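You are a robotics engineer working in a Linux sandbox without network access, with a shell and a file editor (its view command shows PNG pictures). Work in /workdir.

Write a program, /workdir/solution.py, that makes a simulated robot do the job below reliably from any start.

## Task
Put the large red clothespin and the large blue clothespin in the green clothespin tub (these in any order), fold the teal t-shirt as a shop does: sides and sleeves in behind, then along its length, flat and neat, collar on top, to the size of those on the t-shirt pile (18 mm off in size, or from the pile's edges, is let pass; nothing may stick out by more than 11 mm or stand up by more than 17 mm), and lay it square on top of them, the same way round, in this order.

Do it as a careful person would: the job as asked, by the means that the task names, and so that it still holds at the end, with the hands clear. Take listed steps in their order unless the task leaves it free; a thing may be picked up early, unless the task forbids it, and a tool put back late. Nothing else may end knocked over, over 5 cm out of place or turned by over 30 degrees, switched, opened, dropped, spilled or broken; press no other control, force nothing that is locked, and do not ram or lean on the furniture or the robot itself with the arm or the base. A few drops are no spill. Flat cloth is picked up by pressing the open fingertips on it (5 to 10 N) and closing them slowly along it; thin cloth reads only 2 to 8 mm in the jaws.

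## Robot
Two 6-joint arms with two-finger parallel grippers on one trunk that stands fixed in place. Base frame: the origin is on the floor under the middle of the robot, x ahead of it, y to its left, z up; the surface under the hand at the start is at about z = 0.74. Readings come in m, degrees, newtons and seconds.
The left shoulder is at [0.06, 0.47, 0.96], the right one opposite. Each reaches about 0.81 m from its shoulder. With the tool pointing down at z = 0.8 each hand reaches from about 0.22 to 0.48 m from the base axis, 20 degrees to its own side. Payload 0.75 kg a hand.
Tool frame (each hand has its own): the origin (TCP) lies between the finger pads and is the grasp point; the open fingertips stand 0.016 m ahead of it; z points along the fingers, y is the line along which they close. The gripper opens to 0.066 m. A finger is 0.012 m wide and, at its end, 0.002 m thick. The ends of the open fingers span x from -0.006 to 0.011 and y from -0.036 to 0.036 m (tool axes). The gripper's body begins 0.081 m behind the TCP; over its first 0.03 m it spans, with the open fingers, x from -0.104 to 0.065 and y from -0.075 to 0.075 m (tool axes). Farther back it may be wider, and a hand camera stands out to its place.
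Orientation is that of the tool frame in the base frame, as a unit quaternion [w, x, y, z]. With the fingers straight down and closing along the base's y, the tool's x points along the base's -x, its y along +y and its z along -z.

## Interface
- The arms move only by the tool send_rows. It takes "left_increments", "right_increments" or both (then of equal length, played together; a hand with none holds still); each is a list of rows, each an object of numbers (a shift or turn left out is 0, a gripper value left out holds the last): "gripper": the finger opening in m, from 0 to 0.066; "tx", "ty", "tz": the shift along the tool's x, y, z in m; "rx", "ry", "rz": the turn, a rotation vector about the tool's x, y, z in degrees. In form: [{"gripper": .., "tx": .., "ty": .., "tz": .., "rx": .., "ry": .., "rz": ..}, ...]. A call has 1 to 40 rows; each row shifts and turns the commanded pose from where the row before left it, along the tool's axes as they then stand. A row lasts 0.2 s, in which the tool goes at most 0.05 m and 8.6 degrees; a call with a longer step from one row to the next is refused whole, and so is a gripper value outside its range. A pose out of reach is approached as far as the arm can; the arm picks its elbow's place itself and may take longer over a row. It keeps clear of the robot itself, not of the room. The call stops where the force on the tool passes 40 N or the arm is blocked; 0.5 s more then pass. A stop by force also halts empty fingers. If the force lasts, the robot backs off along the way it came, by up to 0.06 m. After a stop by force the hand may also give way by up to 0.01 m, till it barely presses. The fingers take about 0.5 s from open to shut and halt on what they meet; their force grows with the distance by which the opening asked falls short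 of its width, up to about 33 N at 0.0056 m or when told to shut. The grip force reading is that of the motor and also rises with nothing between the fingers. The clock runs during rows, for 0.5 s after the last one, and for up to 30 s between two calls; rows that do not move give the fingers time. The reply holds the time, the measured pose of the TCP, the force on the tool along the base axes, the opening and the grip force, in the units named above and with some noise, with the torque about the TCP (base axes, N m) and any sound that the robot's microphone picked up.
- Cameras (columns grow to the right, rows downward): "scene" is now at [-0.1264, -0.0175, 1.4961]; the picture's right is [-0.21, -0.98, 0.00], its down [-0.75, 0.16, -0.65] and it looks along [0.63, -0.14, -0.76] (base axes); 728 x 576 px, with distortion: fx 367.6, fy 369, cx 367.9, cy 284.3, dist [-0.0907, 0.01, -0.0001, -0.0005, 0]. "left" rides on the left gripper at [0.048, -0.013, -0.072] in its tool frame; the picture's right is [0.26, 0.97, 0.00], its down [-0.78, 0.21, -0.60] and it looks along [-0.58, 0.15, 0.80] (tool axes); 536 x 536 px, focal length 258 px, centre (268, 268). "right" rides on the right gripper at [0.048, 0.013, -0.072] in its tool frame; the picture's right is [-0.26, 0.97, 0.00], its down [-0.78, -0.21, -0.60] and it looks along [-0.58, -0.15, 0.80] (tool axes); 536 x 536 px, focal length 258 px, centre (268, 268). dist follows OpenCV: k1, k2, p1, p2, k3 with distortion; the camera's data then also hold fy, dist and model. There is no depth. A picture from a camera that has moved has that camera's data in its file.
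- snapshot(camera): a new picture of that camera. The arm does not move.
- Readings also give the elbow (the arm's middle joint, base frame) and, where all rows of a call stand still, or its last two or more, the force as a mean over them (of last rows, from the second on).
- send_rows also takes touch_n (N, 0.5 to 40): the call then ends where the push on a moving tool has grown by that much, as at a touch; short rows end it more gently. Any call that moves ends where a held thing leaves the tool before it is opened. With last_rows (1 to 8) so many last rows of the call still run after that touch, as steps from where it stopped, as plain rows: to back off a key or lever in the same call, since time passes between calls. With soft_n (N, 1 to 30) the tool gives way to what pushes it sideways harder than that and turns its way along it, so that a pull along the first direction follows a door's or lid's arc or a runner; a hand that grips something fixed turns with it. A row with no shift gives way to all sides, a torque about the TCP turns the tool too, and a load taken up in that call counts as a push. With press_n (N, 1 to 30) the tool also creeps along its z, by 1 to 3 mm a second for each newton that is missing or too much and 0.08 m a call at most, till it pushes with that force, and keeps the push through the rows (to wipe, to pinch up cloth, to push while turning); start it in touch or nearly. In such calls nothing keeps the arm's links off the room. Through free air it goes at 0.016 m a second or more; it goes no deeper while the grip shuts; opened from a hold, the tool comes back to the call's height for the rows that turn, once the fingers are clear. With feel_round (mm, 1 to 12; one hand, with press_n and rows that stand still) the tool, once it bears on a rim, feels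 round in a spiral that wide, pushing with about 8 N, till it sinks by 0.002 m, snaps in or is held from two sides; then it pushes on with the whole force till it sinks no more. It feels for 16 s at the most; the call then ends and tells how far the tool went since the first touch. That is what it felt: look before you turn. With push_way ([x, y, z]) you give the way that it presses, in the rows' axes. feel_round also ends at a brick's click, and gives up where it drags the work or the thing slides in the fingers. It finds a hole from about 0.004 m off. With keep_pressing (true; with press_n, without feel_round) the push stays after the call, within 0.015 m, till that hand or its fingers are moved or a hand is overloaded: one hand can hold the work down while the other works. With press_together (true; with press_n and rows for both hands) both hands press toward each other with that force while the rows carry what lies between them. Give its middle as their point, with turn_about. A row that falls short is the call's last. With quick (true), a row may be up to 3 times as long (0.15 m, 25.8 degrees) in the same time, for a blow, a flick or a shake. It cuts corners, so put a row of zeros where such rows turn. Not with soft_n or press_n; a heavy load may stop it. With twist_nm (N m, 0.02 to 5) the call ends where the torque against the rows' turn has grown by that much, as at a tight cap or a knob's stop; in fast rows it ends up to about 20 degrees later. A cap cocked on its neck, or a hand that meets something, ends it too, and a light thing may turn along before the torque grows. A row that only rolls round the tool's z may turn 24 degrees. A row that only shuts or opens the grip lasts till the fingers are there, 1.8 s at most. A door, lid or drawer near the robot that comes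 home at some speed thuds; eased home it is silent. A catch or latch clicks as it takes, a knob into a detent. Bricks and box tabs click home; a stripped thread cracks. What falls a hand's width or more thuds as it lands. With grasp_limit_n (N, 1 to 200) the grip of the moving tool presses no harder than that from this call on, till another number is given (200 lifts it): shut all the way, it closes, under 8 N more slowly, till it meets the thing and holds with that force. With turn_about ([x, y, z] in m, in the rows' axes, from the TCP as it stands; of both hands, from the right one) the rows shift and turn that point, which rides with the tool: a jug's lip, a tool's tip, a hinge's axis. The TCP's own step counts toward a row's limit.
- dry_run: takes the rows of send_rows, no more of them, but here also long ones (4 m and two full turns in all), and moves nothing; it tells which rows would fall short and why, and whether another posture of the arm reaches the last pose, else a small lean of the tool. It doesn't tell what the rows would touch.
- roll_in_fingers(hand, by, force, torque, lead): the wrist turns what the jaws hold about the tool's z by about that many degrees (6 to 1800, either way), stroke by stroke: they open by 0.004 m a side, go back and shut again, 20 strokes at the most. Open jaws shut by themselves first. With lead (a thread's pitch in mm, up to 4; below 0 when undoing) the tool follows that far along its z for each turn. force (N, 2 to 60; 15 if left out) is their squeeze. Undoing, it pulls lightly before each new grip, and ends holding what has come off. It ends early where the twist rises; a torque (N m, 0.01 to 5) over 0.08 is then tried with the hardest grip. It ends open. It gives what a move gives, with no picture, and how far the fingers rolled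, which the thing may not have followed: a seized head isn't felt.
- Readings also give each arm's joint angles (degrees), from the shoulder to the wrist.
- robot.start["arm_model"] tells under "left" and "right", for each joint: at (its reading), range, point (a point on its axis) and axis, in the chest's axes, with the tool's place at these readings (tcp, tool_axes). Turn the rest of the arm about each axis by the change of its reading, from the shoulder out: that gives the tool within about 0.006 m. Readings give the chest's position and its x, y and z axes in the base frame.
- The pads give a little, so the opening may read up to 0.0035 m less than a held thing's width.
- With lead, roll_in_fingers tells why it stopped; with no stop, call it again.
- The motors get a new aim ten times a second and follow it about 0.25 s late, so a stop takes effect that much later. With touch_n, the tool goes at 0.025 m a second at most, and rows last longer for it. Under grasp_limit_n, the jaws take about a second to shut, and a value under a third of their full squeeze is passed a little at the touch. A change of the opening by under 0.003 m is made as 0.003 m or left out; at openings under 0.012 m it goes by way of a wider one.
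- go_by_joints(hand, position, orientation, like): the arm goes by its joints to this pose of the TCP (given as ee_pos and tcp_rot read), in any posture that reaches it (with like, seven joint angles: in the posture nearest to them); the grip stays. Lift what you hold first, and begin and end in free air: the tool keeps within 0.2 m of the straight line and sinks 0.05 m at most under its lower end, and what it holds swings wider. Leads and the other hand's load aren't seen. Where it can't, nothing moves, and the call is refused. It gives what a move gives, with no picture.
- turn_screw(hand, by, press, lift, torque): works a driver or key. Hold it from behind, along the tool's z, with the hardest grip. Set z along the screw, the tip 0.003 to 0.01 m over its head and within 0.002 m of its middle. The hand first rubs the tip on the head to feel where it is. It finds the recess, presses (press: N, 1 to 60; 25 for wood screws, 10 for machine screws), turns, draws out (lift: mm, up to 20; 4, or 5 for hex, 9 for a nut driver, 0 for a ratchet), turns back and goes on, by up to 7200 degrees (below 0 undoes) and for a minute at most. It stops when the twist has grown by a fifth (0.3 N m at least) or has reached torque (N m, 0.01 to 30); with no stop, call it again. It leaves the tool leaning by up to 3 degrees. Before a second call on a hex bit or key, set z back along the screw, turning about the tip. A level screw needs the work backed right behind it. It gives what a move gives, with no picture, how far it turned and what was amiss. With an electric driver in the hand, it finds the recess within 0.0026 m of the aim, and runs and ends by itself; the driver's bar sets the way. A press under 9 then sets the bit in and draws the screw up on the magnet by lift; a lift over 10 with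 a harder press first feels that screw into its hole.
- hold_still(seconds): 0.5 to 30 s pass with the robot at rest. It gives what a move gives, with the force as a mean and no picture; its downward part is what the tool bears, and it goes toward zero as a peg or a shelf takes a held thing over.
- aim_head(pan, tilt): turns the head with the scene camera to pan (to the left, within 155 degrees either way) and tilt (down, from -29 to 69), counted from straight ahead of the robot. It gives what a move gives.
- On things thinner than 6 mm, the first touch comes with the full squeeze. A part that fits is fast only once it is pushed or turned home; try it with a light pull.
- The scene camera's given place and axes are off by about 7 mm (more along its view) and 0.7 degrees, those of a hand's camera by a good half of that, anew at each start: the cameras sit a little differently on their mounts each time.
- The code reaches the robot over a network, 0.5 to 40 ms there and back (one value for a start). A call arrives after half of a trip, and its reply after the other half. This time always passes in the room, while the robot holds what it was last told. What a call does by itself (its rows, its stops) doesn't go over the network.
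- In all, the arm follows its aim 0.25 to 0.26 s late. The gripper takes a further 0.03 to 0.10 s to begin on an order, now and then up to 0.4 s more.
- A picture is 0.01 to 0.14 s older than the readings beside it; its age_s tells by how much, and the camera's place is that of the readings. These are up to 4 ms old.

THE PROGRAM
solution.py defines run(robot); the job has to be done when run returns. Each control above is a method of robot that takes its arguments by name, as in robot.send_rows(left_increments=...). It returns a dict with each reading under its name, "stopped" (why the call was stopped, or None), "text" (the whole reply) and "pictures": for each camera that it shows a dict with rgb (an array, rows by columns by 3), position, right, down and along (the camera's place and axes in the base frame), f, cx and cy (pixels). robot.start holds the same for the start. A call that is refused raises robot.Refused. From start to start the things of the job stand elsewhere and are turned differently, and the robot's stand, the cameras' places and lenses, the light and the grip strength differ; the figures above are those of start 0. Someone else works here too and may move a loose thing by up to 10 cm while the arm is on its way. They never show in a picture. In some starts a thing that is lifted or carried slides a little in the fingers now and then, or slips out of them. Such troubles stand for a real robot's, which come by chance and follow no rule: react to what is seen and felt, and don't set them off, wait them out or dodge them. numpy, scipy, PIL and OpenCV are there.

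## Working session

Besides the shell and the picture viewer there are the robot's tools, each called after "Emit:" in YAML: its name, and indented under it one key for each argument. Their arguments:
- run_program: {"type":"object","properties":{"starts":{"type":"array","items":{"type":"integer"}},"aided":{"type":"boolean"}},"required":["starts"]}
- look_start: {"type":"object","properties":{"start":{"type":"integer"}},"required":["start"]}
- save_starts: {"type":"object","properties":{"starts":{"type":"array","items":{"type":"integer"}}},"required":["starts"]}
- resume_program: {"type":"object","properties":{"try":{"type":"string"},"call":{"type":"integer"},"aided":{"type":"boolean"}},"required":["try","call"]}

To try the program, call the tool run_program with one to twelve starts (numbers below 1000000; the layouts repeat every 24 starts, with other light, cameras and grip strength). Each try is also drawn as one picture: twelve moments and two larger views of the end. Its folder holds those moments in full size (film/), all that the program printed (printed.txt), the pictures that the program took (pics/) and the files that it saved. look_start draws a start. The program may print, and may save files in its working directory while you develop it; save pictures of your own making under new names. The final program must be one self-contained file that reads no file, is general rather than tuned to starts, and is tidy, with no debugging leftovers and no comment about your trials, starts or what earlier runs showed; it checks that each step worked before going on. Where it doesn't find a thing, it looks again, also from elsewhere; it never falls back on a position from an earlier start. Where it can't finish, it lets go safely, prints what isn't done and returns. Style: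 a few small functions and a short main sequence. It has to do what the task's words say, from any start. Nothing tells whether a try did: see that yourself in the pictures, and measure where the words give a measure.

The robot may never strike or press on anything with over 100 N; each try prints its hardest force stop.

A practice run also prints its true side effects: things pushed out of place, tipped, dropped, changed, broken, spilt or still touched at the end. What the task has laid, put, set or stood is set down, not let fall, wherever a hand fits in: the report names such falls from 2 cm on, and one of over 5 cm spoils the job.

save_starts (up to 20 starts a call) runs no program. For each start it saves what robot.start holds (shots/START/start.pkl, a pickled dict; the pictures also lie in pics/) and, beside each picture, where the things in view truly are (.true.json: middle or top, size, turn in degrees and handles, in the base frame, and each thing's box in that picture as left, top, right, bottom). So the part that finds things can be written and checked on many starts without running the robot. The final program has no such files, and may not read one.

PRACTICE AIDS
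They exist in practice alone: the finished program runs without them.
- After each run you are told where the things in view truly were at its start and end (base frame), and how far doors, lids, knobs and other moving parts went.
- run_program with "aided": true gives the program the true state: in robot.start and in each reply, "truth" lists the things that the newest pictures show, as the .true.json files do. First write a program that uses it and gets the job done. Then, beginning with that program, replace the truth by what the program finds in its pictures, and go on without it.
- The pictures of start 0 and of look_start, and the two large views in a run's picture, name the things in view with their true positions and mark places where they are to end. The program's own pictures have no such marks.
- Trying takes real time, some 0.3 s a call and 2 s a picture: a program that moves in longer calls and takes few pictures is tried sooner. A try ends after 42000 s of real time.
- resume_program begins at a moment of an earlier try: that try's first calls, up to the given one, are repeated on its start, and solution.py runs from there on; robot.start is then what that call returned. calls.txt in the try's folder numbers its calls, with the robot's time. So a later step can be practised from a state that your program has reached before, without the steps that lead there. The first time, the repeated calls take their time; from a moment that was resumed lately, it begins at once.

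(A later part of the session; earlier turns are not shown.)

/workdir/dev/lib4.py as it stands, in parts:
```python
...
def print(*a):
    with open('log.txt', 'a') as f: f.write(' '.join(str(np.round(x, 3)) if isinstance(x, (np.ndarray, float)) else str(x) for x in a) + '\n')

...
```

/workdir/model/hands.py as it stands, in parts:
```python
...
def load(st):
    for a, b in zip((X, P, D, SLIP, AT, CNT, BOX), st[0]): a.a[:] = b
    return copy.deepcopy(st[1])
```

View /tmp/m.png

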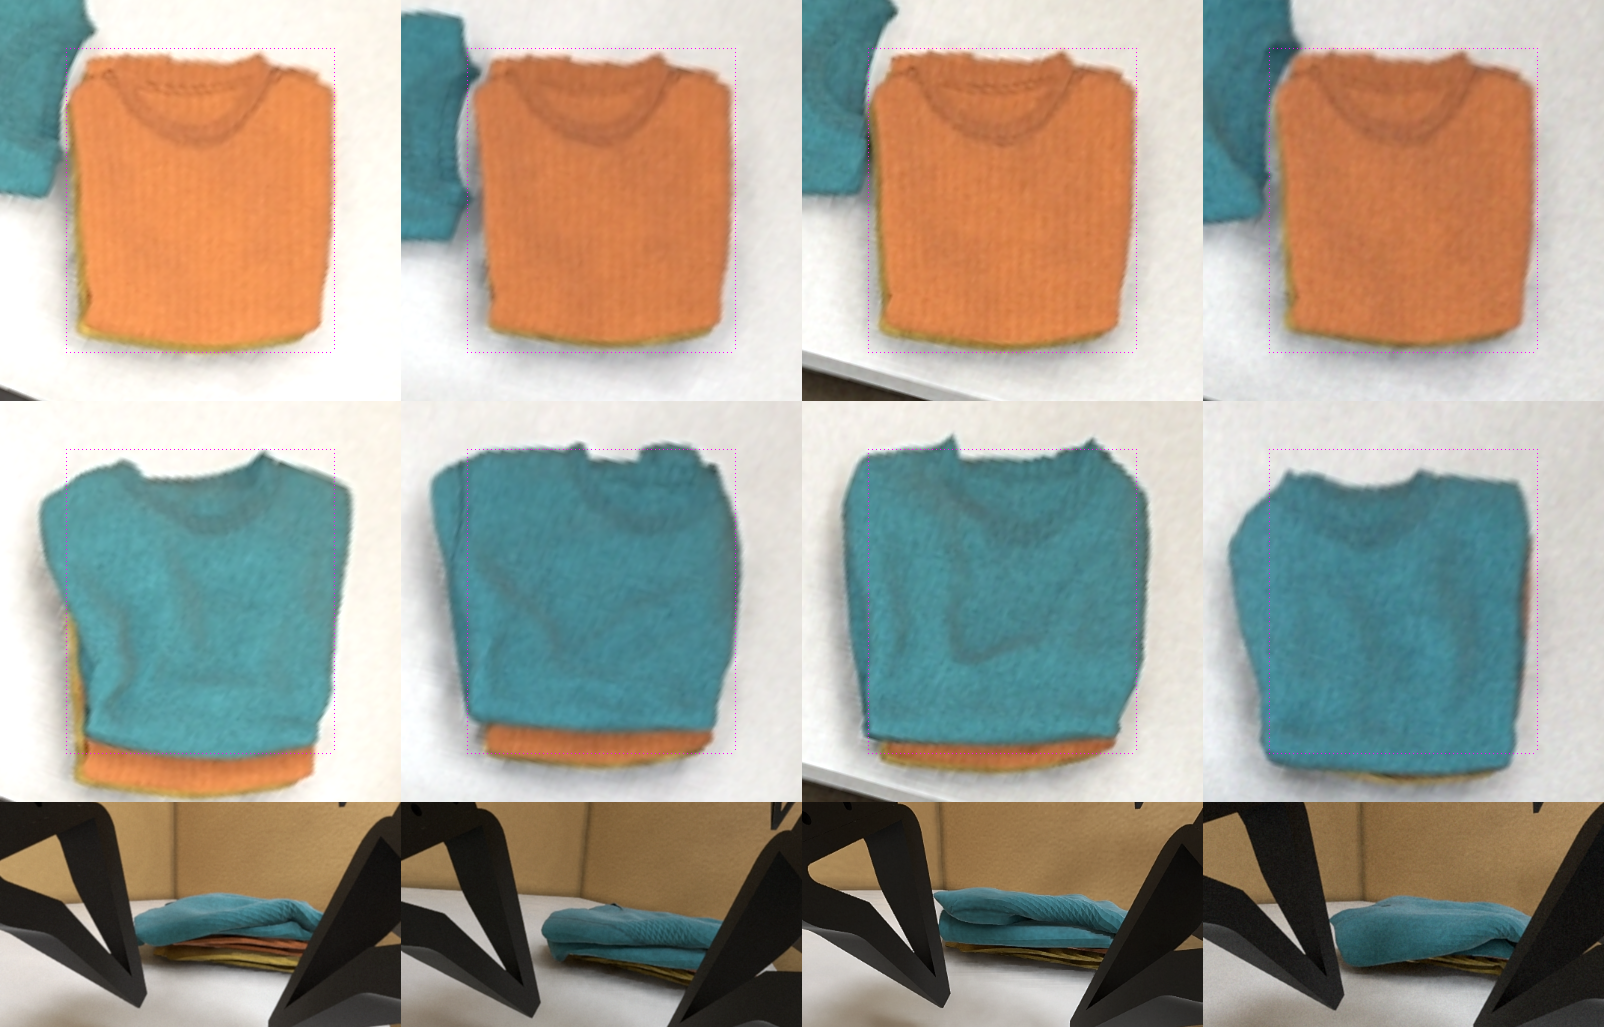

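```bash
cd /workdir; for s in 0 3 4 5 7 10 15 16 17; do echo "== $s"; grep -v '!!' runs/024_start$s/log.txt | grep -E 'VARIANT|EDGES|BEST|HANG|PACKET|snap scene end0' | cut -c1-420; done; python3 - <<'E'
import json,glob
f=glob.glob('/workdir/shots/0/pics/*scene*.true.json')[0]
for t in json.load(open(f)) if isinstance(json.load(open(f)),list) else json.load(open(f)).get('things',[]): print(t)
E
```

```text
== 0
VARIANT 0.036 0.05
EDGES zold near [-100 -101  -98  -94  -90  -85  -81] far [ 86  89  92  96  97 100 100]
EDGES zpull near [-70 -70 -67 -62 -58 -53 -48] far [116 120 123 127 129 133 133]
EDGES zarc near [-118 -121 -120 -117 -112 -106 -103] far [ 94  94 100 105 110 112 105]
EDGES znear near [-127 -127 -122 -119 -117 -108 -102] far [ 85  89  92  95  97 101 101]
BEST old {'old': np.float64(0.020373917173644895), 'arc': np.float64(0.020541063534574112), 'near': np.float64(0.02722026120726668)}
EDGES zbest near [-111 -107  -98  -93  -90  -84  -81] far [86 92 94 96 97 99 99]
EDGES zfree near [-110 -107  -98  -93  -91  -84  -81] far [ 93  93  93  95  97 100 102]
HANG {'asides': {'left': 0.06, 'right': -0.058}, 'outs': {'left': 26.0, 'right': 41.0}, 'roll': 22, 'wider': 0.013} du [np.float64(0.003), np.float64(-0.003)]
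PACKET m22_13 R [ -90  -99 -106 -115 -117] L [ 41  34  37 103 109] near [  18   22 -108 -108 -106] far [112 122  99 114 107]
PACKET m8_13 R [ -87 -103 -110 -119 -119] L [ 37  32  97 114 118] near [  15   19 -108 -106 -103] far [110 122 104 120 111]
PACKET m38_13 R [ -84  -99 -103 -110 -111] L [ 11  53  60 125 117] near [  15  -48 -110 -109 -103] far [108 109  97 111 108]
PACKET m22_4 R [ -82 -100 -108 -117 -119] L [ 36  29  96 112 117] near [  14   21 -112 -107 -103] far [111 120  99 117 109]
PACKET m22_22 R [ -89 -105 -113 -120 -119] L [  3  42  45 119 119] near [  19   21 -105 -108 -104] far [110 118  96 116 107]
PACKET m22_13b R [ -87 -102 -109 -117 -117] L [ 41  35 104 123 123] near [  20   22 -106 -107 -102] far [106 110  96 118 107]
#124 snap scene end0 own=[[0.486, -0.137, 0.769], [0.521, -0.228, 0.781], [0.452, -0.209, 0.796], [0.449, -0.19, 0.8]] neck=[0.5, -0.175, 0.78] open=0.28 top=0.818 [[0.266, -0.169, 0.803], [0.325, -0.34, 0.805], [0.529, -0.295, 0.792], [0.44, -0.072, 0.778]] [-0.003  0.003  0.   ]
PACKET end0 R [ -92 -104 -110 -117 -117] L [ 90  94 108 124 121] near [-109 -116 -122 -119 -114] far [105 107  95 115 106]
== 3
VARIANT 0.044 0.05
EDGES znear near [-119 -116 -111 -105 -100  -93  -86] far [ 85  89  96 102 106 108 109]
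EDGES zpull near [-89 -88 -83 -77 -70 -63 -55] far [114 118 126 132 137 140 141]
EDGES zold near [-101 -100  -94  -88  -81  -73  -65] far [ 85  89  96 102 107 109 110]
EDGES znearc near [-132 -131 -129 -127 -122 -120 -115] far [ 91  97 104 112 118 121 117]
BEST near {'near': np.float64(0.01861738175326976), 'old': np.float64(0.03509946655240882), 'nearc': np.float64(0.03750369735521031)}
EDGES zbest near [-142 -139 -132 -126 -121 -110 -100] far [ 87  91  97 101 104 109 112]
EDGES zfree near [-141 -139 -133 -126 -122 -112 -102] far [ 93  95  97 102 106 111 117]
HANG {'asides': {'left': 0.069, 'right': -0.066}, 'outs': {'left': 32.0, 'right': 35.0}, 'roll': 22, 'wider': 0.013} du [np.float64(-0.003), np.float64(-0.004)]
PACKET m22_13 R [ -74 -119 -121 -133 -138] L [ 70 -15  83 132 131] near [-29 -94 -96 -95 -91] far [119 119 111 128 122]
PACKET m22_4 R [ -78 -120 -121 -127 -130] L [ 63 -21  79 138 137] near [-19 -92 -94 -92 -90] far [122 125 111 125 115]
PACKET m22_22 R [ -79 -119 -117 -125 -126] L [ 74  -9  91 143 144] near [-91 -95 -96 -95 -92] far [119 119 113 123 111]
PACKET m8_13 R [ -74 -122 -119 -127 -126] L [ 61 -42 134 139 142] near [ 34 -95 -96 -95 -91] far [120 124 116 126 115]
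PACKET m38_13 R [ -79 -113 -118 -126 -127] L [ 73  -7  90 141 139] near [-88 -93 -94 -94 -91] far [122 127 117 129 118]
PACKET m22_13b R [ -75 -118 -118 -125 -124] L [ 73 -14  85 143 142] near [-29 -93 -94 -93 -91] far [119 123 113 125 112]
#125 snap scene end0 own=[[0.477, -0.101, 0.785], [0.543, -0.271, 0.766], [0.442, -0.253, 0.791], [0.462, -0.159, 0.787]] neck=[0.505, -0.178, 0.787] open=0.33 top=0.819 [[0.255, -0.143, 0.789], [0.325, -0.347, 0.806], [0.547, -0.275, 0.774], [0.44, -0.056, 0.756]] [0.015 0.002 0.   ]
PACKET end0 R [-105 -122 -118 -125 -124] L [122 127 134 143 142] near [-103 -105 -107 -104 -101] far [120 123 114 125 112]
== 4
VARIANT 0.036 0.06
EDGES zold near [-102 -102  -91  -91  -86  -78  -75] far [ 99 105 105 105 106 106 104]
EDGES zpull near [-74 -72 -62 -61 -54 -46 -43] far [130 136 135 137 138 140 138]
EDGES zarc near [-116 -120 -115 -113 -107 -106 -109] far [104 106 107 111 115 116 109]
EDGES znear near [-108 -108  -97  -98  -98  -96  -95] far [102 106 106 106 107 107 105]
BEST near {'old': np.float64(0.026811862698003133), 'arc': np.float64(0.01866183416001837), 'near': np.float64(0.009572015639533783)}
EDGES zfree near [-108 -108  -97 -101 -100  -96  -93] far [107 107 106 105 106 106 106]
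HANG {'asides': {'left': 0.069, 'right': -0.065}, 'outs': {'left': 20.0, 'right': 38.0}, 'roll': 22, 'wider': 0.013} du [np.float64(0.003), np.float64(0.002)]
PACKET m22_13 R [-84 -91 -98 -91 -57] L [ 56  56 123 129 122] near [  10 -119 -124 -124 -113] far [100  82  83  80  76]
PACKET m22_22 R [ -84  -93 -100  -97  -90] L [ 62  59 126 133 116] near [  10 -117 -121 -123 -115] far [102  86  85  88  83]
PACKET m8_13 R [ -86  -96  -98 -105 -103] L [ 43  34 128 136 118] near [  16   19 -117 -117 -113] far [107  90  92  95  92]
PACKET m38_13 R [-78 -85 -83 -86 -84] L [ 71  75 131 138 124] near [ -50 -116 -119 -117 -107] far [98 86 98 94 89]
PACKET m22_4 R [-74 -89 -92 -95 -95] L [ 53  48 135 141 116] near [  15 -114 -119 -113 -107] far [104  95  99 100  95]
PACKET m22_13b R [-84 -93 -93 -98 -93] L [ 58  55 133 137 112] near [  14 -114 -118 -116 -113] far [101  95  94  97  95]
#122 snap scene end0 own=[[0.485, -0.107, 0.788], [0.509, -0.263, 0.789], [0.452, -0.217, 0.787], [0.436, -0.202, 0.787]] neck=[0.486, -0.14, 0.787] open=0.3 top=0.811 [[0.252, -0.137, 0.789], [0.301, -0.322, 0.801], [0.518, -0.259, 0.8], [0.451, -0.062, 0.767]] [-0.01  -0.006  0.   ]
PACKET end0 R [-89 -95 -93 -99 -93] L [113 121 133 137 112] near [-133 -133 -136 -135 -132] far [100  95  94  97  94]
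== 5
VARIANT 0.028 0.06
EDGES zarc near [-133 -133 -123 -115 -116 -114 -109] far [102 106 110 112 117 116 111]
EDGES zpull near [-112 -113 -108 -104 -102  -97  -90] far [132 135 138 139 141 142 138]
EDGES znearc near [-133 -134 -129 -129 -120 -132 -126] far [102 107 111 113 119 120 115]
EDGES zold near [-110 -109 -106 -101  -96  -90  -85] far [101 103 106 107 107 108 107]
BEST old {'arc': np.float64(0.03306184721734376), 'nearc': np.float64(0.04200700518996686), 'old': np.float64(0.0163700016923674)}
EDGES zfree near [-108 -107 -105 -101  -97  -91  -85] far [103 103 103 104 104 106 108]
HANG {'asides': {'left': 0.075, 'right': -0.071}, 'outs': {'left': 20.0, 'right': 35.0}, 'roll': 22, 'wider': 0.013} du [np.float64(-0.001), np.float64(-0.004)]
PACKET m22_13 R [ -90 -100 -112 -120 -122] L [ 33 -51  59 124 121] near [  36  -93 -100 -107 -106] far [111 116 105 103 109]
PACKET m8_13 R [ -95 -100 -115 -120 -116] L [ 44 -59  54 124 122] near [  33  -11 -101 -106 -106] far [109 116 110 115 107]
PACKET m38_13 R [ -92  -98 -113 -118 -111] L [ 16 -19  82 119 120] near [ -74  -90  -99 -106 -105] far [114 123 105 115 102]
PACKET m22_4 R [ -89  -97 -116 -120 -111] L [ 44 -59  56 123 123] near [  34  -93 -103 -107 -105] far [112 121 110 116 115]
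PACKET m22_22 R [ -93  -97 -114 -119 -115] L [ 27 -44  67 130 120] near [  33  -93 -100 -106 -106] far [111 120 110 116 117]
PACKET m22_13b R [ -90  -99 -114 -120 -115] L [ 27 -49  61 129 123] near [  37  -92 -100 -107 -105] far [113 121 111 116 117]
#121 snap scene end0 own=[[0.491, -0.12, 0.789], [0.522, -0.2, 0.791], [0.446, -0.193, 0.787], [0.457, -0.204, 0.788]] neck=[0.496, -0.179, 0.789] open=0.3 top=0.82 [[0.259, -0.152, 0.796], [0.323, -0.341, 0.796], [0.516, -0.292, 0.797], [0.461, -0.072, 0.769]] [-0.007 -0.01   0.   ]
PACKET end0 R [ -89 -100 -113 -120 -115] L [116 116 119 130 123] near [-113 -115 -121 -124 -123] far [113 121 111 116 117]
== 7
VARIANT 0.044 0.06
EDGES znear near [-137 -131 -125 -120 -117 -106 -103] far [ 97 101  98  98 103 109 107]
EDGES zpull near [-108 -105  -97  -90  -86  -75  -70] far [127 130 127 125 133 141 140]
EDGES zold near [-100  -98  -93  -90  -88  -82  -79] far [ 96  99  97  98 102 107 109]
EDGES znearc near [-131 -131 -130 -132 -129 -133 -128] far [ 96 105 111 118 123 126 118]
BEST old {'near': np.float64(0.03435455280995384), 'old': np.float64(0.024370229498683192), 'nearc': np.float64(0.04327669878360266)}
EDGES zbest near [-98 -99 -99 -98 -97 -92 -87] far [ 96 100  98 100 105 110 115]
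EDGES zfree near [ -98  -99 -100  -98  -98  -93  -87] far [102 100  97 100 103 106 110]
HANG {'asides': {'left': 0.058, 'right': -0.053}, 'outs': {'left': 17.0, 'right': 37.57}, 'roll': 22, 'wider': 0.013} du [np.float64(0.003), np.float64(-0.002)]
PACKET m22_13 R [ -96 -100 -110 -122 -119] L [ 40 -72  35 120 119] near [  31   36 -106 -106 -103] far [119 119  98 107 115]
PACKET m22_22 R [-100 -102 -113 -125 -107] L [ 40 -71  35 116 114] near [  32   37 -105 -107 -104] far [117 119  96  99  94]
PACKET m8_13 R [-100 -108 -116 -132 -114] L [ 42 -66  38 118 120] near [  34   39 -104 -107 -104] far [115 120 101 109 100]
PACKET m38_13 R [ -86 -112 -116 -129 -119] L [ 46 -54  47 112 116] near [  33   26 -103 -106  -98] far [115 121 112 119 125]
PACKET m22_4 R [ -86 -114 -118 -124 -117] L [ 34 -73  32 102 112] near [  32   41 -103 -106  -99] far [113 119 112 117 124]
PACKET m22_13b R [ -84 -116 -117 -121 -116] L [ 38 -72  33 116 117] near [  36   41 -102 -105  -99] far [115 121 109 120 121]
#134 snap scene end0 own=[[0.522, -0.142, 0.782], [0.554, -0.254, 0.793], [0.48, -0.238, 0.787], [0.478, -0.223, 0.787]] neck=[0.527, -0.201, 0.79] open=0.3 top=0.82 [[0.289, -0.147, 0.807], [0.323, -0.336, 0.802], [0.557, -0.273, 0.785], [0.488, -0.079, 0.769]] [-0.005 -0.007  0.   ]
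PACKET end0 R [-100 -117 -118 -122 -116] L [ 99 104 109 116 117] near [-108 -112 -117 -118 -117] far [115 122 109 120 121]
== 10
VARIANT 0.028 0.05
EDGES zarc near [-119 -119 -116 -113 -112 -111 -110] far [ 97 110 113 112 113 111 104]
EDGES zpull near [-98 -98 -94 -91 -86 -79 -77] far [127 140 141 141 142 144 139]
EDGES znearc near [-139 -138 -137 -135 -134 -128 -128] far [ 99 108 107 107 107 107 102]
EDGES zold near [-90 -87 -92 -90 -84 -83 -82] far [91 94 92 86 89 95 96]
BEST arc {'arc': np.float64(0.019915440384150634), 'nearc': np.float64(0.04972645498502255), 'old': np.float64(0.025806325299109343)}
EDGES zbest near [-117 -115 -114 -110 -108 -106 -105] far [ 95 102 102 103 105 108 106]
EDGES zfree near [-116 -115 -115 -112 -108 -107 -105] far [100 101 101 102 104 108 107]
HANG {'asides': {'left': 0.081, 'right': -0.076}, 'outs': {'left': 29.0, 'right': 35.0}, 'roll': 22, 'wider': 0.013} du [np.float64(0.008), np.float64(0.002)]
PACKET m22_13 R [ -99 -128 -140 -136 -106] L [ 84  13  98 123 111] near [-100 -107 -115 -118 -117] far [123 122 107  87  96]
PACKET m22_22 R [-105 -126 -140 -121 -102] L [ 89  98 102 124 117] near [-103 -109 -115 -115 -117] far [125 120 101  90  97]
PACKET m8_13 R [-101 -128 -140 -130 -118] L [ 76  68  81 130 127] near [ -96 -105 -113 -113 -113] far [122 118 105  98  99]
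PACKET m38_13 R [-101 -130 -137 -117 -102] L [ 84  17 102 127 119] near [-102 -107 -114 -116 -115] far [114 107  90  98 103]
PACKET m22_4 R [ -96 -128 -139 -108  -97] L [ 51   4  92 133 103] near [ -86  -95 -105 -109 -109] far [111 109  99  95  96]
PACKET m22_13b R [ -99 -133 -141 -107  -90] L [ 84  97 101 134 109] near [-102 -109 -115 -115 -113] far [97 98 93 88 93]
#127 snap scene end0 own=[[0.475, -0.114, 0.758], [0.534, -0.283, 0.742], [0.489, -0.3, 0.776], [0.473, -0.172, 0.783]] neck=[0.512, -0.223, 0.776] open=0.33 top=0.814 [[0.276, -0.123, 0.773], [0.313, -0.337, 0.797], [0.536, -0.291, 0.747], [0.463, -0.073, 0.756]] [0.011 0.009 0.   ]
PACKET end0 R [-117 -130 -145 -109  -92] L [114 119 124 134 109] near [-122 -119 -121 -121 -119] far [97 98 95 90 93]
== 15
VARIANT 0.044 0.05
EDGES znear near [-122 -117 -107 -104  -97  -88  -83] far [ 88  92  99 104 106 109 109]
EDGES zpull near [-92 -86 -76 -72 -64 -56 -50] far [121 123 131 137 139 143 143]
EDGES zold near [-108 -103  -94  -91  -84  -78  -74] far [ 90  94  99 103 105 108 107]
EDGES znearc near [-135 -136 -131 -125 -125 -126 -124] far [100 102 111 116 118 120 113]
BEST near {'near': np.float64(0.021311597412428718), 'old': np.float64(0.02793503620341812), 'nearc': np.float64(0.04316546112064601)}
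EDGES zbest near [-122 -119 -111 -106 -104 -101  -97] far [ 92  95  99 103 104 107 107]
EDGES zfree near [-122 -119 -111 -106 -104 -101  -97] far [ 96  99  99 102 102 108 114]
HANG {'asides': {'left': 0.064, 'right': -0.056}, 'outs': {'left': 29.0, 'right': 35.0}, 'roll': 22, 'wider': 0.013} du [np.float64(0.007), np.float64(-0.0)]
PACKET m22_13 R [ -97 -106 -113 -117 -120] L [ 52  59  64 114 118] near [  16 -110 -111 -103  -99] far [114  95  98 116 119]
PACKET m8_13 R [ -81 -108 -114 -123 -128] L [ 35  35 129 149 126] near [  16   21 -112 -103  -98] far [108  99 104 116 118]
PACKET m38_13 R [ -72 -104 -108 -113 -117] L [ -1  71 148 153 123] near [ -22  -52 -110 -103  -93] far [102  97 110 111 116]
PACKET m22_4 R [ -70 -104 -113 -123 -127] L [ 47  55 135 158 133] near [  12  -56 -113 -104  -88] far [108  97 104 114 118]
PACKET m22_22 R [ -74 -107 -115 -124 -126] L [-14  64 146 168 135] near [  14  -56  -31 -103  -95] far [110  96 106 121 126]
PACKET m22_13b R [ -72 -108 -117 -127 -129] L [ 50  57 144 147 133] near [  14 -104 -111 -103  -93] far [110  97 102 120 124]
#124 snap scene end0 own=[[0.48, -0.071, 0.75], [0.537, -0.25, 0.792], [0.486, -0.217, 0.791], [0.471, -0.121, 0.794]] neck=[0.495, -0.156, 0.786] open=0.31 top=0.825 [[0.271, -0.138, 0.788], [0.325, -0.333, 0.79], [0.539, -0.281, 0.79], [0.484, -0.057, 0.752]] [-0.002  0.002  0.   ]
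PACKET end0 R [ -97 -109 -117 -127 -128] L [108 123 142 147 135] near [-122 -127 -126 -116 -112] far [108  92 102 120 123]
== 16
VARIANT 0.036 0.06
EDGES zold near [-107 -112 -102  -96  -91  -87  -84] far [ 89  93  98 101 104 106 107]
EDGES zpull near [-79 -84 -73 -66 -61 -57 -53] far [118 123 128 131 134 138 139]
EDGES zarc near [-130 -130 -120 -114 -111 -110 -107] far [ 90  97 102 107 114 115 110]
EDGES znear near [-146 -150 -134 -120 -110 -104 -100] far [ 91  94  98 101 103 106 107]
BEST old {'old': np.float64(0.018745199716856217), 'arc': np.float64(0.028481371033645585), 'near': np.float64(0.045437143861964846)}
EDGES zbest near [-99 -99 -99 -94 -89 -83 -80] far [ 91  94  98 101 104 106 107]
EDGES zfree near [ -99  -99 -100  -95  -90  -84  -80] far [ 94  95  96  98 100 106 109]
HANG {'asides': {'left': 0.057, 'right': -0.057}, 'outs': {'left': 29.0, 'right': 35.0}, 'roll': 22, 'wider': 0.013} du [np.float64(0.0), np.float64(-0.003)]
PACKET m22_13 R [ -83 -101 -108 -110 -100] L [ 34  63  73 130 123] near [ 11 -82 -85 -88 -86] far [121 123 121 129 118]
PACKET m38_13 R [ -81 -100 -108 -108  -99] L [ 11  68  85 124 125] near [ -7 -79 -85 -88 -84] far [125 125 127 134 124]
PACKET m22_4 R [ -66 -101 -108 -107  -98] L [ 20  59  67 127 125] near [ 42 -79 -89 -87 -82] far [123 124 127 127 112]
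PACKET m22_22 R [ -77 -102 -108 -108  -96] L [ 34  67  76 132 133] near [ -6 -83 -86 -88 -84] far [116 120 115 125 108]
PACKET m8_13 R [ -73 -103 -106 -103  -97] L [ 44  51  51 130 131] near [ 55 -79 -86 -86 -82] far [118 121 116 124 112]
PACKET m22_13b R [ -75 -103 -107 -106  -98] L [ 26  63  70 130 135] near [ 20 -82 -86 -88 -84] far [118 120 111 123 114]
#123 snap scene end0 own=[[0.514, -0.095, 0.78], [0.558, -0.23, 0.775], [0.456, -0.186, 0.787], [0.502, -0.147, 0.788]] neck=[0.528, -0.222, 0.791] open=0.31 top=0.815 [[0.293, -0.132, 0.8], [0.324, -0.322, 0.805], [0.559, -0.261, 0.777], [0.483, -0.057, 0.776]] [ 0.017 -0.003  0.   ]
PACKET end0 R [ -90 -101 -107 -105  -98] L [ 97 113 121 130 134] near [ -95  -98 -101 -100 -101] far [118 120 111 123 116]
== 17
VARIANT 0.028 0.06
EDGES zarc near [-126 -125 -121 -117 -114 -113 -108] far [ 90 103 113 121 129 128 126]
EDGES zpull near [-108 -108 -108 -104 -100  -91  -85] far [121 128 137 146 153 154 148]
EDGES znearc near [-146 -146 -142 -138 -129 -130 -124] far [ 96 105 110 121 129 130 124]
EDGES zold near [-100 -102  -97  -94  -93  -87  -84] far [ 92  95  99 102 107 113 114]
BEST old {'arc': np.float64(0.02700587671748368), 'nearc': np.float64(0.05550684639116332), 'old': np.float64(0.018089966668094745)}
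EDGES zfree near [-102 -102  -98  -94  -93  -88  -84] far [ 98  97  97 100 104 112 119]
HANG {'asides': {'left': 0.074, 'right': -0.069}, 'outs': {'left': 14.0, 'right': 41.0}, 'roll': 22, 'wider': 0.013} du [np.float64(0.002), np.float64(-0.002)]
PACKET m22_13 R [ -79 -107 -110 -117 -120] L [ 24 -55  48 129 122] near [  41  -92  -97 -100  -98] far [118 117 110 120 128]
PACKET m22_4 R [ -75 -108 -114 -118 -119] L [ 24 -59  44 130 124] near [ 42 -90 -97 -98 -95] far [118 119 111 124 131]
PACKET m22_22 R [ -81 -109 -112 -115 -116] L [ 38 -51  52 128 122] near [ 37 -94 -97 -99 -98] far [116 121 111 124 130]
PACKET m8_13 R [ -78 -109 -111 -112 -112] L [ 45 -57  44 124 123] near [ 43 -90 -93 -95 -93] far [121 126 119 131 136]
PACKET m38_13 R [ -77 -107 -108 -112 -111] L [ 27 -28  69 124 122] near [ 41 -91 -95 -98 -96] far [115 117 108 124 130]
PACKET m22_13b R [ -80 -111 -111 -113 -111] L [ 48 -55  48 123 122] near [ 41 -92 -95 -97 -95] far [120 122 112 120 121]
#120 snap scene end0 own=[[0.492, -0.112, 0.787], [0.547, -0.233, 0.781], [0.445, -0.192, 0.787], [0.467, -0.167, 0.787]] neck=[0.521, -0.188, 0.789] open=0.3 top=0.815 [[0.271, -0.132, 0.803], [0.319, -0.321, 0.801], [0.545, -0.262, 0.779], [0.474, -0.066, 0.803]] [ 0.001 -0.011  0.   ]
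PACKET end0 R [ -91 -110 -112 -114 -111] L [110 117 123 124 124] near [-110 -111 -112 -108 -107] far [119 121 112 120 121]
{'name': 'large red clothespin', 'centre': [0.292, 0.067, 0.748], 'size': [0.084, 0.018, 0.016], 'yaw': 167.0, 'tilt': 0, 'foot_top_z': [0.74, 0.756], 'box': [288, 347, 301, 384]}
{'name': 'peg tub', 'top': [0.553, 0.215, 0.744], 'size': [0.124, 0.094], 'yaw': -64.0}
{'name': 'large blue clothespin', 'centre': [0.448, 0.064, 0.748], 'size': [0.084, 0.018, 0.016], 'yaw': -96.0, 'tilt': 0, 'foot_top_z': [0.74, 0.756], 'box': [274, 304, 308, 315]}
{'name': 'teal t-shirt', 'centre': [0.483, -0.173, 0.768], 'corners': [[0.382, -0.202, 0.742], [0.463, -0.311, 0.766], [0.597, -0.217, 0.742], [0.514, -0.021, 0.77]], 'top_z': 0.819, 'own_corners': [[0.485, -0.216, 0.743], [0.425, -0.2, 0.741], [0.506, -0.033, 0.741], [0.524, -0.251, 0.745]], 'lies_open': 0.22, 'neck': [0.539, -0.223, 0.742], 'box': [320, 253, 434, 314]}
```

```bash
cd /workdir; grep -v '!!' runs/024_start6/log.txt | grep -E '>>|<<|MISS|snap scene layout' | grep -v -E 'pinch|offset|locate' | cut -c1-260 | sed -n '1,120p'; COLS=6 python3 dev/view.py 024 6 $(python3 -c "print(','.join(f'layout{i}' for i in range(16)))") 0.15 0.85 -0.35 0.4 0.0028
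```

```text
<< table_edges [0.25, 0.508]
>> stow_pin [{'left': 0.508, 'near': 0.285, 'strip': [0.435, 0.14, 0.0], 'y': 0.0}, 'red', -0.014]
<< in_tub False
<< in_tub True
>> stow_pin [{'left': 0.508, 'near': 0.285, 'strip': [0.435, 0.14, 0.0], 'y': 0.0}, 'blue', 0.014]
<< in_tub False
<< in_tub True
>> carry_tub [{'left': 0.508, 'near': 0.285, 'strip': [0.435, 0.14, 0.0], 'y': 0.0}, [0.659, 0.428, 0.0]]
#40 snap scene layout0 own=[[0.551, -0.24, 0.743], [0.489, -0.244, 0.741], [0.513, -0.059, 0.741], [0.599, -0.261, 0.745]] neck=[0.605, -0.229, 0.742] open=0.22 top=0.819  [0.002 0.002 0.   ]
<< hem_angle [-6, 0.026]
>> spread [{'left': 0.508, 'near': 0.285, 'strip': [0.435, 0.14, 0.0], 'y': 0.0}, 'pic', '[..]', False]
#59 snap scene layout1 own=[[0.572, -0.147, 0.742], [0.538, 0.199, 0.75], [0.274, 0.238, 0.744], [0.305, -0.232, 0.75]] neck=[0.412, 0.016, 0.747] open=0.62 top=0.775  [0.004 0.004 0.   ]
<< hem_angle [-174, 0.003]
>> lay_by_hem [{'left': 0.508, 'near': 0.285, 'strip': [0.435, 0.14, 0.0], 'y': 0.0}, 'pic', '[..]', -174]
#67 snap scene layout2 own=[[0.681, -0.165, 0.746], [0.683, 0.155, 0.75], [0.317, 0.26, 0.75], [0.307, -0.251, 0.748]] neck=[0.25, 0.009, 0.693] open=0.94 top=0.759  [0.005 0.004 0.   ]
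<< hem_angle [-180, 0.003]
>> lay_by_side [{'left': 0.508, 'near': 0.285, 'strip': [0.435, 0.14, 0.0], 'y': 0.0}, 'pic', '[..]', -180, -1]
#76 snap scene layout3 own=[[0.577, 0.246, 0.749], [0.29, 0.216, 0.742], [0.307, -0.094, 0.741], [0.675, -0.133, 0.75]] neck=[0.418, -0.227, 0.742] open=0.87 top=0.768  [0.006 0.005 0.   ]
<< hem_angle [-84, 0.005]
<< fold_lines [[0.405, 0.233, 0.0], -86.369, None]
>> lay_by_side [{'left': 0.508, 'near': 0.285, 'strip': [0.435, 0.14, 0.0], 'y': 0.0}, 'pic', '[..]', -86.369, 1]
#84 snap scene layout4 own=[[0.293, 0.211, 0.757], [0.579, 0.205, 0.743], [0.655, -0.147, 0.741], [0.383, -0.164, 0.749]] neck=[0.4, -0.258, 0.742] open=0.83 top=0.768  [0.007 0.005 0.   ]
<< hem_angle [-90, 0.009]
>> turn_over [{'left': 0.508, 'near': 0.285, 'strip': [0.435, 0.14, 0.0], 'y': 0.0}, 'pic', '[..]']
#92 snap scene layout5 own=[[0.391, 0.305, 0.742], [0.418, 0.13, 0.747], [0.282, -0.216, 0.757], [0.651, 0.073, 0.741]] neck=[0.514, -0.172, 0.742] open=0.78 top=0.775  [0.007 0.006 0.   ]
<< hem_angle [-204, 0.017]
>> turn_over [{'left': 0.508, 'near': 0.285, 'strip': [0.435, 0.14, 0.0], 'y': 0.0}, 'pic', '[..]']
#101 snap scene layout6 own=[[0.613, 0.2, 0.756], [0.641, -0.11, 0.742], [0.34, -0.224, 0.741], [0.28, 0.221, 0.751]] neck=[0.345, -0.034, 0.748] open=0.77 top=0.769  [0.007 0.006 0.   ]
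<< hem_angle [-171, 0.003]
>> lay_by_hem [{'left': 0.508, 'near': 0.285, 'strip': [0.435, 0.14, 0.0], 'y': 0.0}, 'pic', '[..]', -171]
#109 snap scene layout7 own=[[0.684, 0.156, 0.751], [0.68, -0.151, 0.754], [0.316, -0.259, 0.748], [0.318, 0.248, 0.751]] neck=[0.244, -0.017, 0.71] open=0.93 top=0.766  [0.008 0.006 0.   ]
<< hem_angle [-180, 0.005]
>> lay_by_side [{'left': 0.508, 'near': 0.285, 'strip': [0.435, 0.14, 0.0], 'y': 0.0}, 'pic', '[..]', -180, -1]
#118 snap scene layout8 own=[[0.255, 0.204, 0.721], [0.553, 0.217, 0.743], [0.667, -0.144, 0.747], [0.322, -0.109, 0.741]] neck=[0.436, -0.247, 0.742] open=0.87 top=0.767  [0.009 0.006 0.   ]
<< hem_angle [-87, 0.004]
<< fold_lines [[0.403, 0.217, 0.0], -86.474, [0.449, -0.256, 0.0]]
<< front_rib 0.013
>> lay_by_side [{'left': 0.508, 'near': 0.285, 'strip': [0.435, 0.14, 0.0], 'y': 0.0}, 'pic', '[..]', -86.474, 1]
#126 snap scene layout9 own=[[0.567, 0.213, 0.742], [0.28, 0.218, 0.753], [0.388, -0.154, 0.749], [0.644, -0.145, 0.741]] neck=[0.389, -0.244, 0.742] open=0.82 top=0.774  [0.008 0.006 0.   ]
<< hem_angle [-93, 0.007]
<< fold_lines [[0.415, 0.219, 0.0], -92.16, [0.398, -0.251, 0.0]]
>> lay_by_side [{'left': 0.508, 'near': 0.285, 'strip': [0.435, 0.14, 0.0], 'y': 0.0}, 'pic', '[..]', -92.16, 1]
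#134 snap scene layout10 own=[[0.278, 0.21, 0.748], [0.551, 0.208, 0.75], [0.626, -0.14, 0.741], [0.369, -0.161, 0.745]] neck=[0.409, -0.246, 0.742] open=0.81 top=0.775  [0.006 0.006 0.   ]
<< hem_angle [-90, 0.009]
>> turn_over [{'left': 0.508, 'near': 0.285, 'strip': [0.435, 0.14, 0.0], 'y': 0.0}, 'pic', '[..]']
#142 snap scene layout11 own=[[0.374, 0.214, 0.742], [0.37, 0.154, 0.747], [0.275, -0.204, 0.749], [0.655, 0.037, 0.741]] neck=[0.494, -0.19, 0.742] open=0.75 top=0.77  [0.006 0.006 0.   ]
<< hem_angle [-207, 0.017]
>> turn_over [{'left': 0.508, 'near': 0.285, 'strip': [0.435, 0.14, 0.0], 'y': 0.0}, 'pic', '[..]']
#151 snap scene layout12 own=[[0.589, 0.199, 0.747], [0.674, -0.078, 0.742], [0.38, -0.193, 0.746], [0.276, 0.194, 0.747]] neck=[0.335, -0.069, 0.749] open=0.77 top=0.768  [0.006 0.005 0.   ]
<< hem_angle [-162, 0.005]
>> lay_by_hem [{'left': 0.508, 'near': 0.285, 'strip': [0.435, 0.14, 0.0], 'y': 0.0}, 'pic', '[..]', -162]
#159 snap scene layout13 own=[[0.686, 0.142, 0.756], [0.676, -0.143, 0.751], [0.364, -0.188, 0.741], [0.322, 0.248, 0.744]] neck=[0.245, -0.011, 0.705] open=0.87 top=0.768  [0.006 0.005 0.   ]
<< hem_angle [-180, 0.007]
>> lay_by_side [{'left': 0.508, 'near': 0.285, 'strip': [0.435, 0.14, 0.0], 'y': 0.0}, 'pic', '[..]', -180, -1]
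#168 snap scene layout14 own=[[0.28, 0.226, 0.763], [0.559, 0.24, 0.749], [0.682, -0.119, 0.743], [0.261, -0.039, 0.74]] neck=[0.417, -0.212, 0.742] open=0.85 top=0.77  [0.006 0.007 0.   ]
<< hem_angle [-87, 0.01]
>> turn_over [{'left': 0.508, 'near': 0.285, 'strip': [0.435, 0.14, 0.0], 'y': 0.0}, 'pic', '[..]']
#176 snap scene layout15 own=[[0.414, 0.262, 0.742], [0.369, 0.155, 0.749], [0.293, -0.209, 0.754], [0.682, 0.016, 0.741]] neck=[0.495, -0.191, 0.742] open=0.82 top=0.768  [0.006 0.007 0.   ]
<< hem_angle [-213, 0.017]
>> turn_over [{'left': 0.508, 'near': 0.285, 'strip': [0.435, 0.14, 0.0], 'y': 0.0}, 'pic', '[..]']
MISS turn_over the fingers caught no cloth
>> put_down []
>> put_down []
>> put_down []
```

View /tmp/m.png

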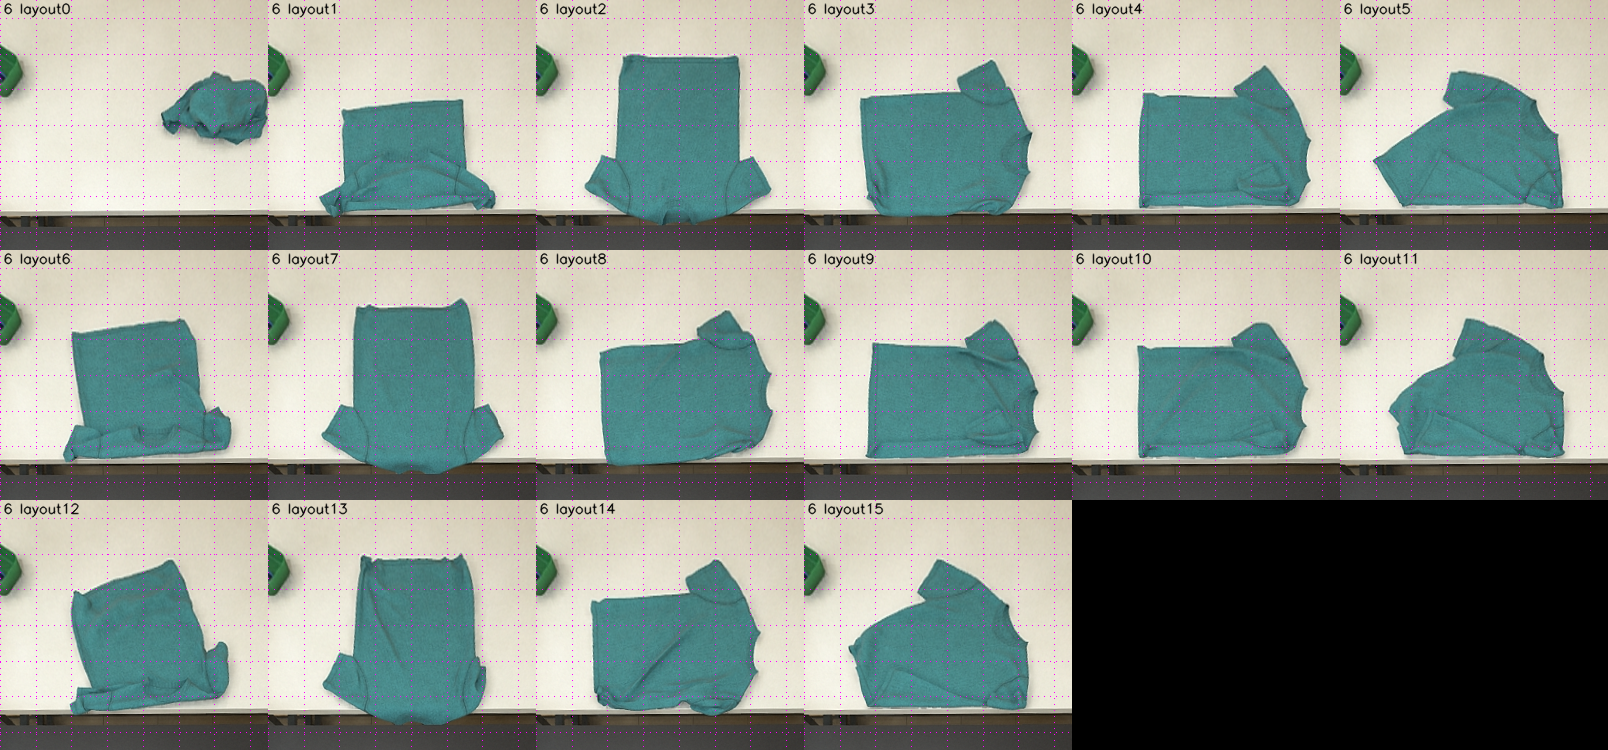

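```bash
cd /workdir; awk '/snap scene layout2 /,/snap scene layout4 /' runs/024_start6/log.txt | cut -c1-250; echo; echo ======; awk '/snap scene layout2 /,/snap scene layout3 /' runs/024_start0/log.txt | cut -c1-250; ls runs/024_start6/film; grep -n -E '^ *(6[0-9]|7[0-9]|8[0-4])\b' runs/024_start6/calls.txt | head -30
```

```text
#67 snap scene layout2 own=[[0.681, -0.165, 0.746], [0.683, 0.155, 0.75], [0.317, 0.26, 0.75], [0.307, -0.251, 0.748]] neck=[0.25, 0.009, 0.693] open=0.94 top=0.759  [0.005 0.004 0.   ]
<< hem_angle [-180, 0.003]
>> lay_by_side [{'left': 0.508, 'near': 0.285, 'strip': [0.435, 0.14, 0.0], 'y': 0.0}, 'pic', '[..]', -180, -1]
>> pinch ['pic', {'left': [0.657, 0.148, 0.0], 'right': [0.286, 0.159, 0.0]}]
#68 t=124.0 r=704 l [0.651 0.152 0.782] [-28  23 -13] err=[-1  1 -4] F=[-16.6, 8.8, 3.0] w=0.0407
#68 t=124.0 r=704 r [0.288 0.152 0.788] [70  9 22] err=[ 3 -2  2] F=[-1.0, -1.8, 3.0] w=0.041
#69 snap left laybysideL0 
<< offset [0.006, 0.006, -0.0]
#70 snap right laybysideR0 
<< offset [-0.004, 0.005, -0.0]
#71 t=126.0 r=726 l [0.659 0.144 0.764] [-29  26 -15] err=[  1 -12  14] F=[6.7, -4.6, 9.6] w=0.0034
#71 t=126.0 r=726 r [0.285 0.166 0.762] [71  9 24] err=[ 7  6 17] F=[-3.0, -13.1, 10.1] w=0.0061
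<< pinch {'left': [0.663, 0.153, 0.0], 'right': [0.28, 0.165, 0.0]}
#72 t=134.6 r=844 l [0.32  0.185 0.794] [18  0 -1] err=[41 -7 25] F=[4.7, -7.0, -1.0] w=0.0034
#72 t=134.6 r=844 r [ 0.332 -0.183  0.792] [117   0   1] err=[41  9 24] F=[3.5, 6.2, -1.9] w=0.0027
#73 t=135.5 r=862 l [0.28  0.185 0.77 ] [18  0 -1] err=[ 1 -6  2] F=[5.0, -8.6, -3.6] w=0.0034
#73 t=135.5 r=862 r [ 0.293 -0.185  0.769] [117   0   1] err=[1 6 1] F=[4.7, 8.7, -4.9] w=0.0027
#74 t=136.4 r=876 l [0.278 0.189 0.77 ] [18  0  0] err=[-1 -2 -1] F=[4.1, -6.9, -4.8] w=0.0353
#74 t=136.4 r=876 r [ 0.291 -0.19   0.768] [117   0   0] err=[ 0  2 -3] F=[3.3, 4.2, -5.2] w=0.035
#75 t=140.3 r=889 l [0.326 0.496 0.996] [ 0  0 -1] err=[-5 -4 -4] F=[-5.9, -1.0, -3.9] w=0.0353
#75 t=140.3 r=889 r [ 0.325 -0.497  0.993] [ 1 -1  1] err=[-5  3 -7] F=[-0.9, 0.6, -4.1] w=0.035
#76 snap scene layout3 own=[[0.577, 0.246, 0.749], [0.29, 0.216, 0.742], [0.307, -0.094, 0.741], [0.675, -0.133, 0.75]] neck=[0.418, -0.227, 0.742] open=0.87 top=0.768  [0.006 0.005 0.   ]
<< hem_angle [-84, 0.005]
<< fold_lines [[0.405, 0.233, 0.0], -86.369, None]
>> lay_by_side [{'left': 0.508, 'near': 0.285, 'strip': [0.435, 0.14, 0.0], 'y': 0.0}, 'pic', '[..]', -86.369, 1]
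>> pinch ['pic', {'left': [0.562, 0.227, 0.0], 'right': [0.577, -0.172, 0.0]}]
#77 t=143.4 r=892 l [0.563 0.225 0.784] [-25  -1  -1] err=[-1  0  1] F=[-8.3, 4.6, 1.7] w=0.0414
#77 t=143.4 r=892 r [ 0.575 -0.173  0.785] [29  2  2] err=[-2 -2  1] F=[-14.8, -9.0, 1.4] w=0.041
#78 snap left laybysideL1 
<< offset [0.003, 0.001, -0.0]
#79 snap right laybysideR1 
<< offset [-0.001, -0.001, -0.0]
#80 t=145.9 r=924 l [0.571 0.217 0.758] [-26   1  -2] err=[  3 -10  15] F=[4.6, -3.9, 13.2] w=0.0042
#80 t=145.9 r=924 r [ 0.581 -0.163  0.758] [30  4  3] err=[ 3  9 14] F=[6.3, 3.3, 11.8] w=0.0053
<< pinch {'left': [0.566, 0.228, 0.0], 'right': [0.577, -0.172, 0.0]}
#81 t=153.9 r=1036 l [0.282 0.196 0.769] [-26   0  -1] err=[ 4 -4  1] F=[3.6, -4.7, -2.3] w=0.0038
#81 t=153.9 r=1036 r [ 0.292 -0.199  0.768] [30  0  0] err=[0 1 0] F=[5.7, 6.5, -4.1] w=0.003
#82 t=154.8 r=1046 l [0.281 0.198 0.769] [-26   0   0] err=[ 3 -2 -2] F=[4.2, -3.9, -4.0] w=0.0346
#82 t=154.8 r=1046 r [ 0.29  -0.201  0.768] [30  0  0] err=[-2 -1 -3] F=[2.4, 2.8, -4.5] w=0.0346
#83 t=157.5 r=1057 l [0.327 0.495 0.993] [ 0 -1 -1] err=[-3 -5 -7] F=[-2.7, -1.7, -4.0] w=0.0346
#83 t=157.5 r=1057 r [ 0.326 -0.498  0.994] [ 0 -1  1] err=[-4  2 -6] F=[0.4, 1.5, -4.4] w=0.0346
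#84 snap scene layout4 own=[[0.293, 0.211, 0.757], [0.579, 0.205, 0.743], [0.655, -0.147, 0.741], [0.383, -0.164, 0.749]] neck=[0.4, -0.258, 0.742] open=0.83 top=0.768  [0.007 0.005 0.   ]

======
#60 snap scene layout2 own=[[0.677, -0.165, 0.742], [0.678, 0.168, 0.75], [0.318, 0.189, 0.741], [0.311, -0.174, 0.741]] neck=[0.216, -0.001, 0.742] open=0.94 top=0.764  [-0.004  0.004  0.   ]
<< hem_angle [-180, 0.003]
>> lay_by_side [{'left': 0.514, 'near': 0.285, 'strip': [0.411, 0.14, 0.0], 'y': 0.0}, 'pic', '[..]', -180, -1]
>> pinch ['pic', {'left': [0.661, 0.156, 0.0], 'right': [0.287, 0.146, 0.0]}]
#61 t=106.9 r=643 l [0.656 0.158 0.79 ] [-27  24 -13] err=[0 0 4] F=[1.7, -1.3, 2.8] w=0.041
#61 t=106.9 r=643 r [0.288 0.141 0.788] [69  7 19] err=[ 3 -1  2] F=[-2.5, -6.8, 2.8] w=0.0412
#62 snap left laybysideL0 
<< offset [0.003, 0.004, -0.0]
#63 snap right laybysideR0 
<< offset [0.004, -0.001, -0.0]
#64 t=108.9 r=662 l [0.662 0.15  0.761] [-28  26 -15] err=[  3 -13  16] F=[-6.8, 2.1, 10.8] w=0.0038
#64 t=108.9 r=662 r [0.293 0.148 0.757] [70  8 21] err=[ 5  6 12] F=[-3.3, -11.7, 9.2] w=0.004
<< pinch {'left': [0.664, 0.16, 0.0], 'right': [0.289, 0.146, 0.0]}
#65 t=117.5 r=768 l [0.319 0.186 0.792] [17  0  0] err=[41 -1 24] F=[5.3, -5.5, -2.7] w=0.0038
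#65 t=117.5 r=768 r [ 0.334 -0.184  0.79 ] [115  -1   0] err=[42  4 22] F=[5.7, 7.1, -3.1] w=0.0036
#66 t=118.4 r=780 l [0.28  0.184 0.77 ] [17  0  0] err=[ 2 -3  2] F=[3.2, -5.0, -1.9] w=0.0038
#66 t=118.4 r=780 r [ 0.292 -0.184  0.768] [115   0   0] err=[1 4 0] F=[5.3, 6.9, -4.3] w=0.0036
#67 t=119.3 r=792 l [0.279 0.187 0.77 ] [17  0  0] err=[ 1  0 -1] F=[1.9, -2.4, -3.1] w=0.035
#67 t=119.3 r=792 r [ 0.292 -0.186  0.768] [115   0   0] err=[ 0  2 -3] F=[4.0, 4.0, -5.5] w=0.0353
#68 t=123.2 r=805 l [0.325 0.497 0.995] [ 0 -1 -1] err=[-5 -3 -5] F=[-1.9, -1.6, -3.5] w=0.035
#68 t=123.2 r=805 r [ 0.324 -0.496  0.99 ] [ 1 -1  1] err=[ -6   4 -10] F=[0.4, 0.3, -5.3] w=0.0353
#69 snap scene layout3 own=[[0.585, 0.225, 0.747], [0.271, 0.198, 0.742], [0.324, -0.131, 0.741], [0.683, -0.123, 0.741]] neck=[0.438, -0.25, 0.742] open=0.9 top=0.766  [-0.003  0.003  0.   ]
00_0s.png
01_19s.png
02_44s.png
03_61s.png
04_85s.png
05_135s.png
06_171s.png
07_226s.png
08_280s.png
09_321s.png
10_342s.png
11_394s.png
60:60 105.5 s send_rows
61:61 105.5 s snapshot
62:62 105.6 s snapshot
63:63 107.6 s send_rows
64:64 115.5 s send_rows
65:65 116.4 s send_rows
66:66 119.7 s send_rows
67:67 119.7 s snapshot
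68:68 124.0 s send_rows
69:69 124.0 s snapshot
70:70 124.0 s snapshot
71:71 126.0 s send_rows
72:72 134.6 s send_rows
73:73 135.5 s send_rows
74:74 136.4 s send_rows
75:75 140.3 s send_rows
76:76 140.3 s snapshot
77:77 143.4 s send_rows
78:78 143.4 s snapshot
79:79 143.4 s snapshot
80:80 145.9 s send_rows
81:81 153.9 s send_rows
82:82 154.8 s send_rows
83:83 157.5 s send_rows
84:84 157.5 s snapshot
```

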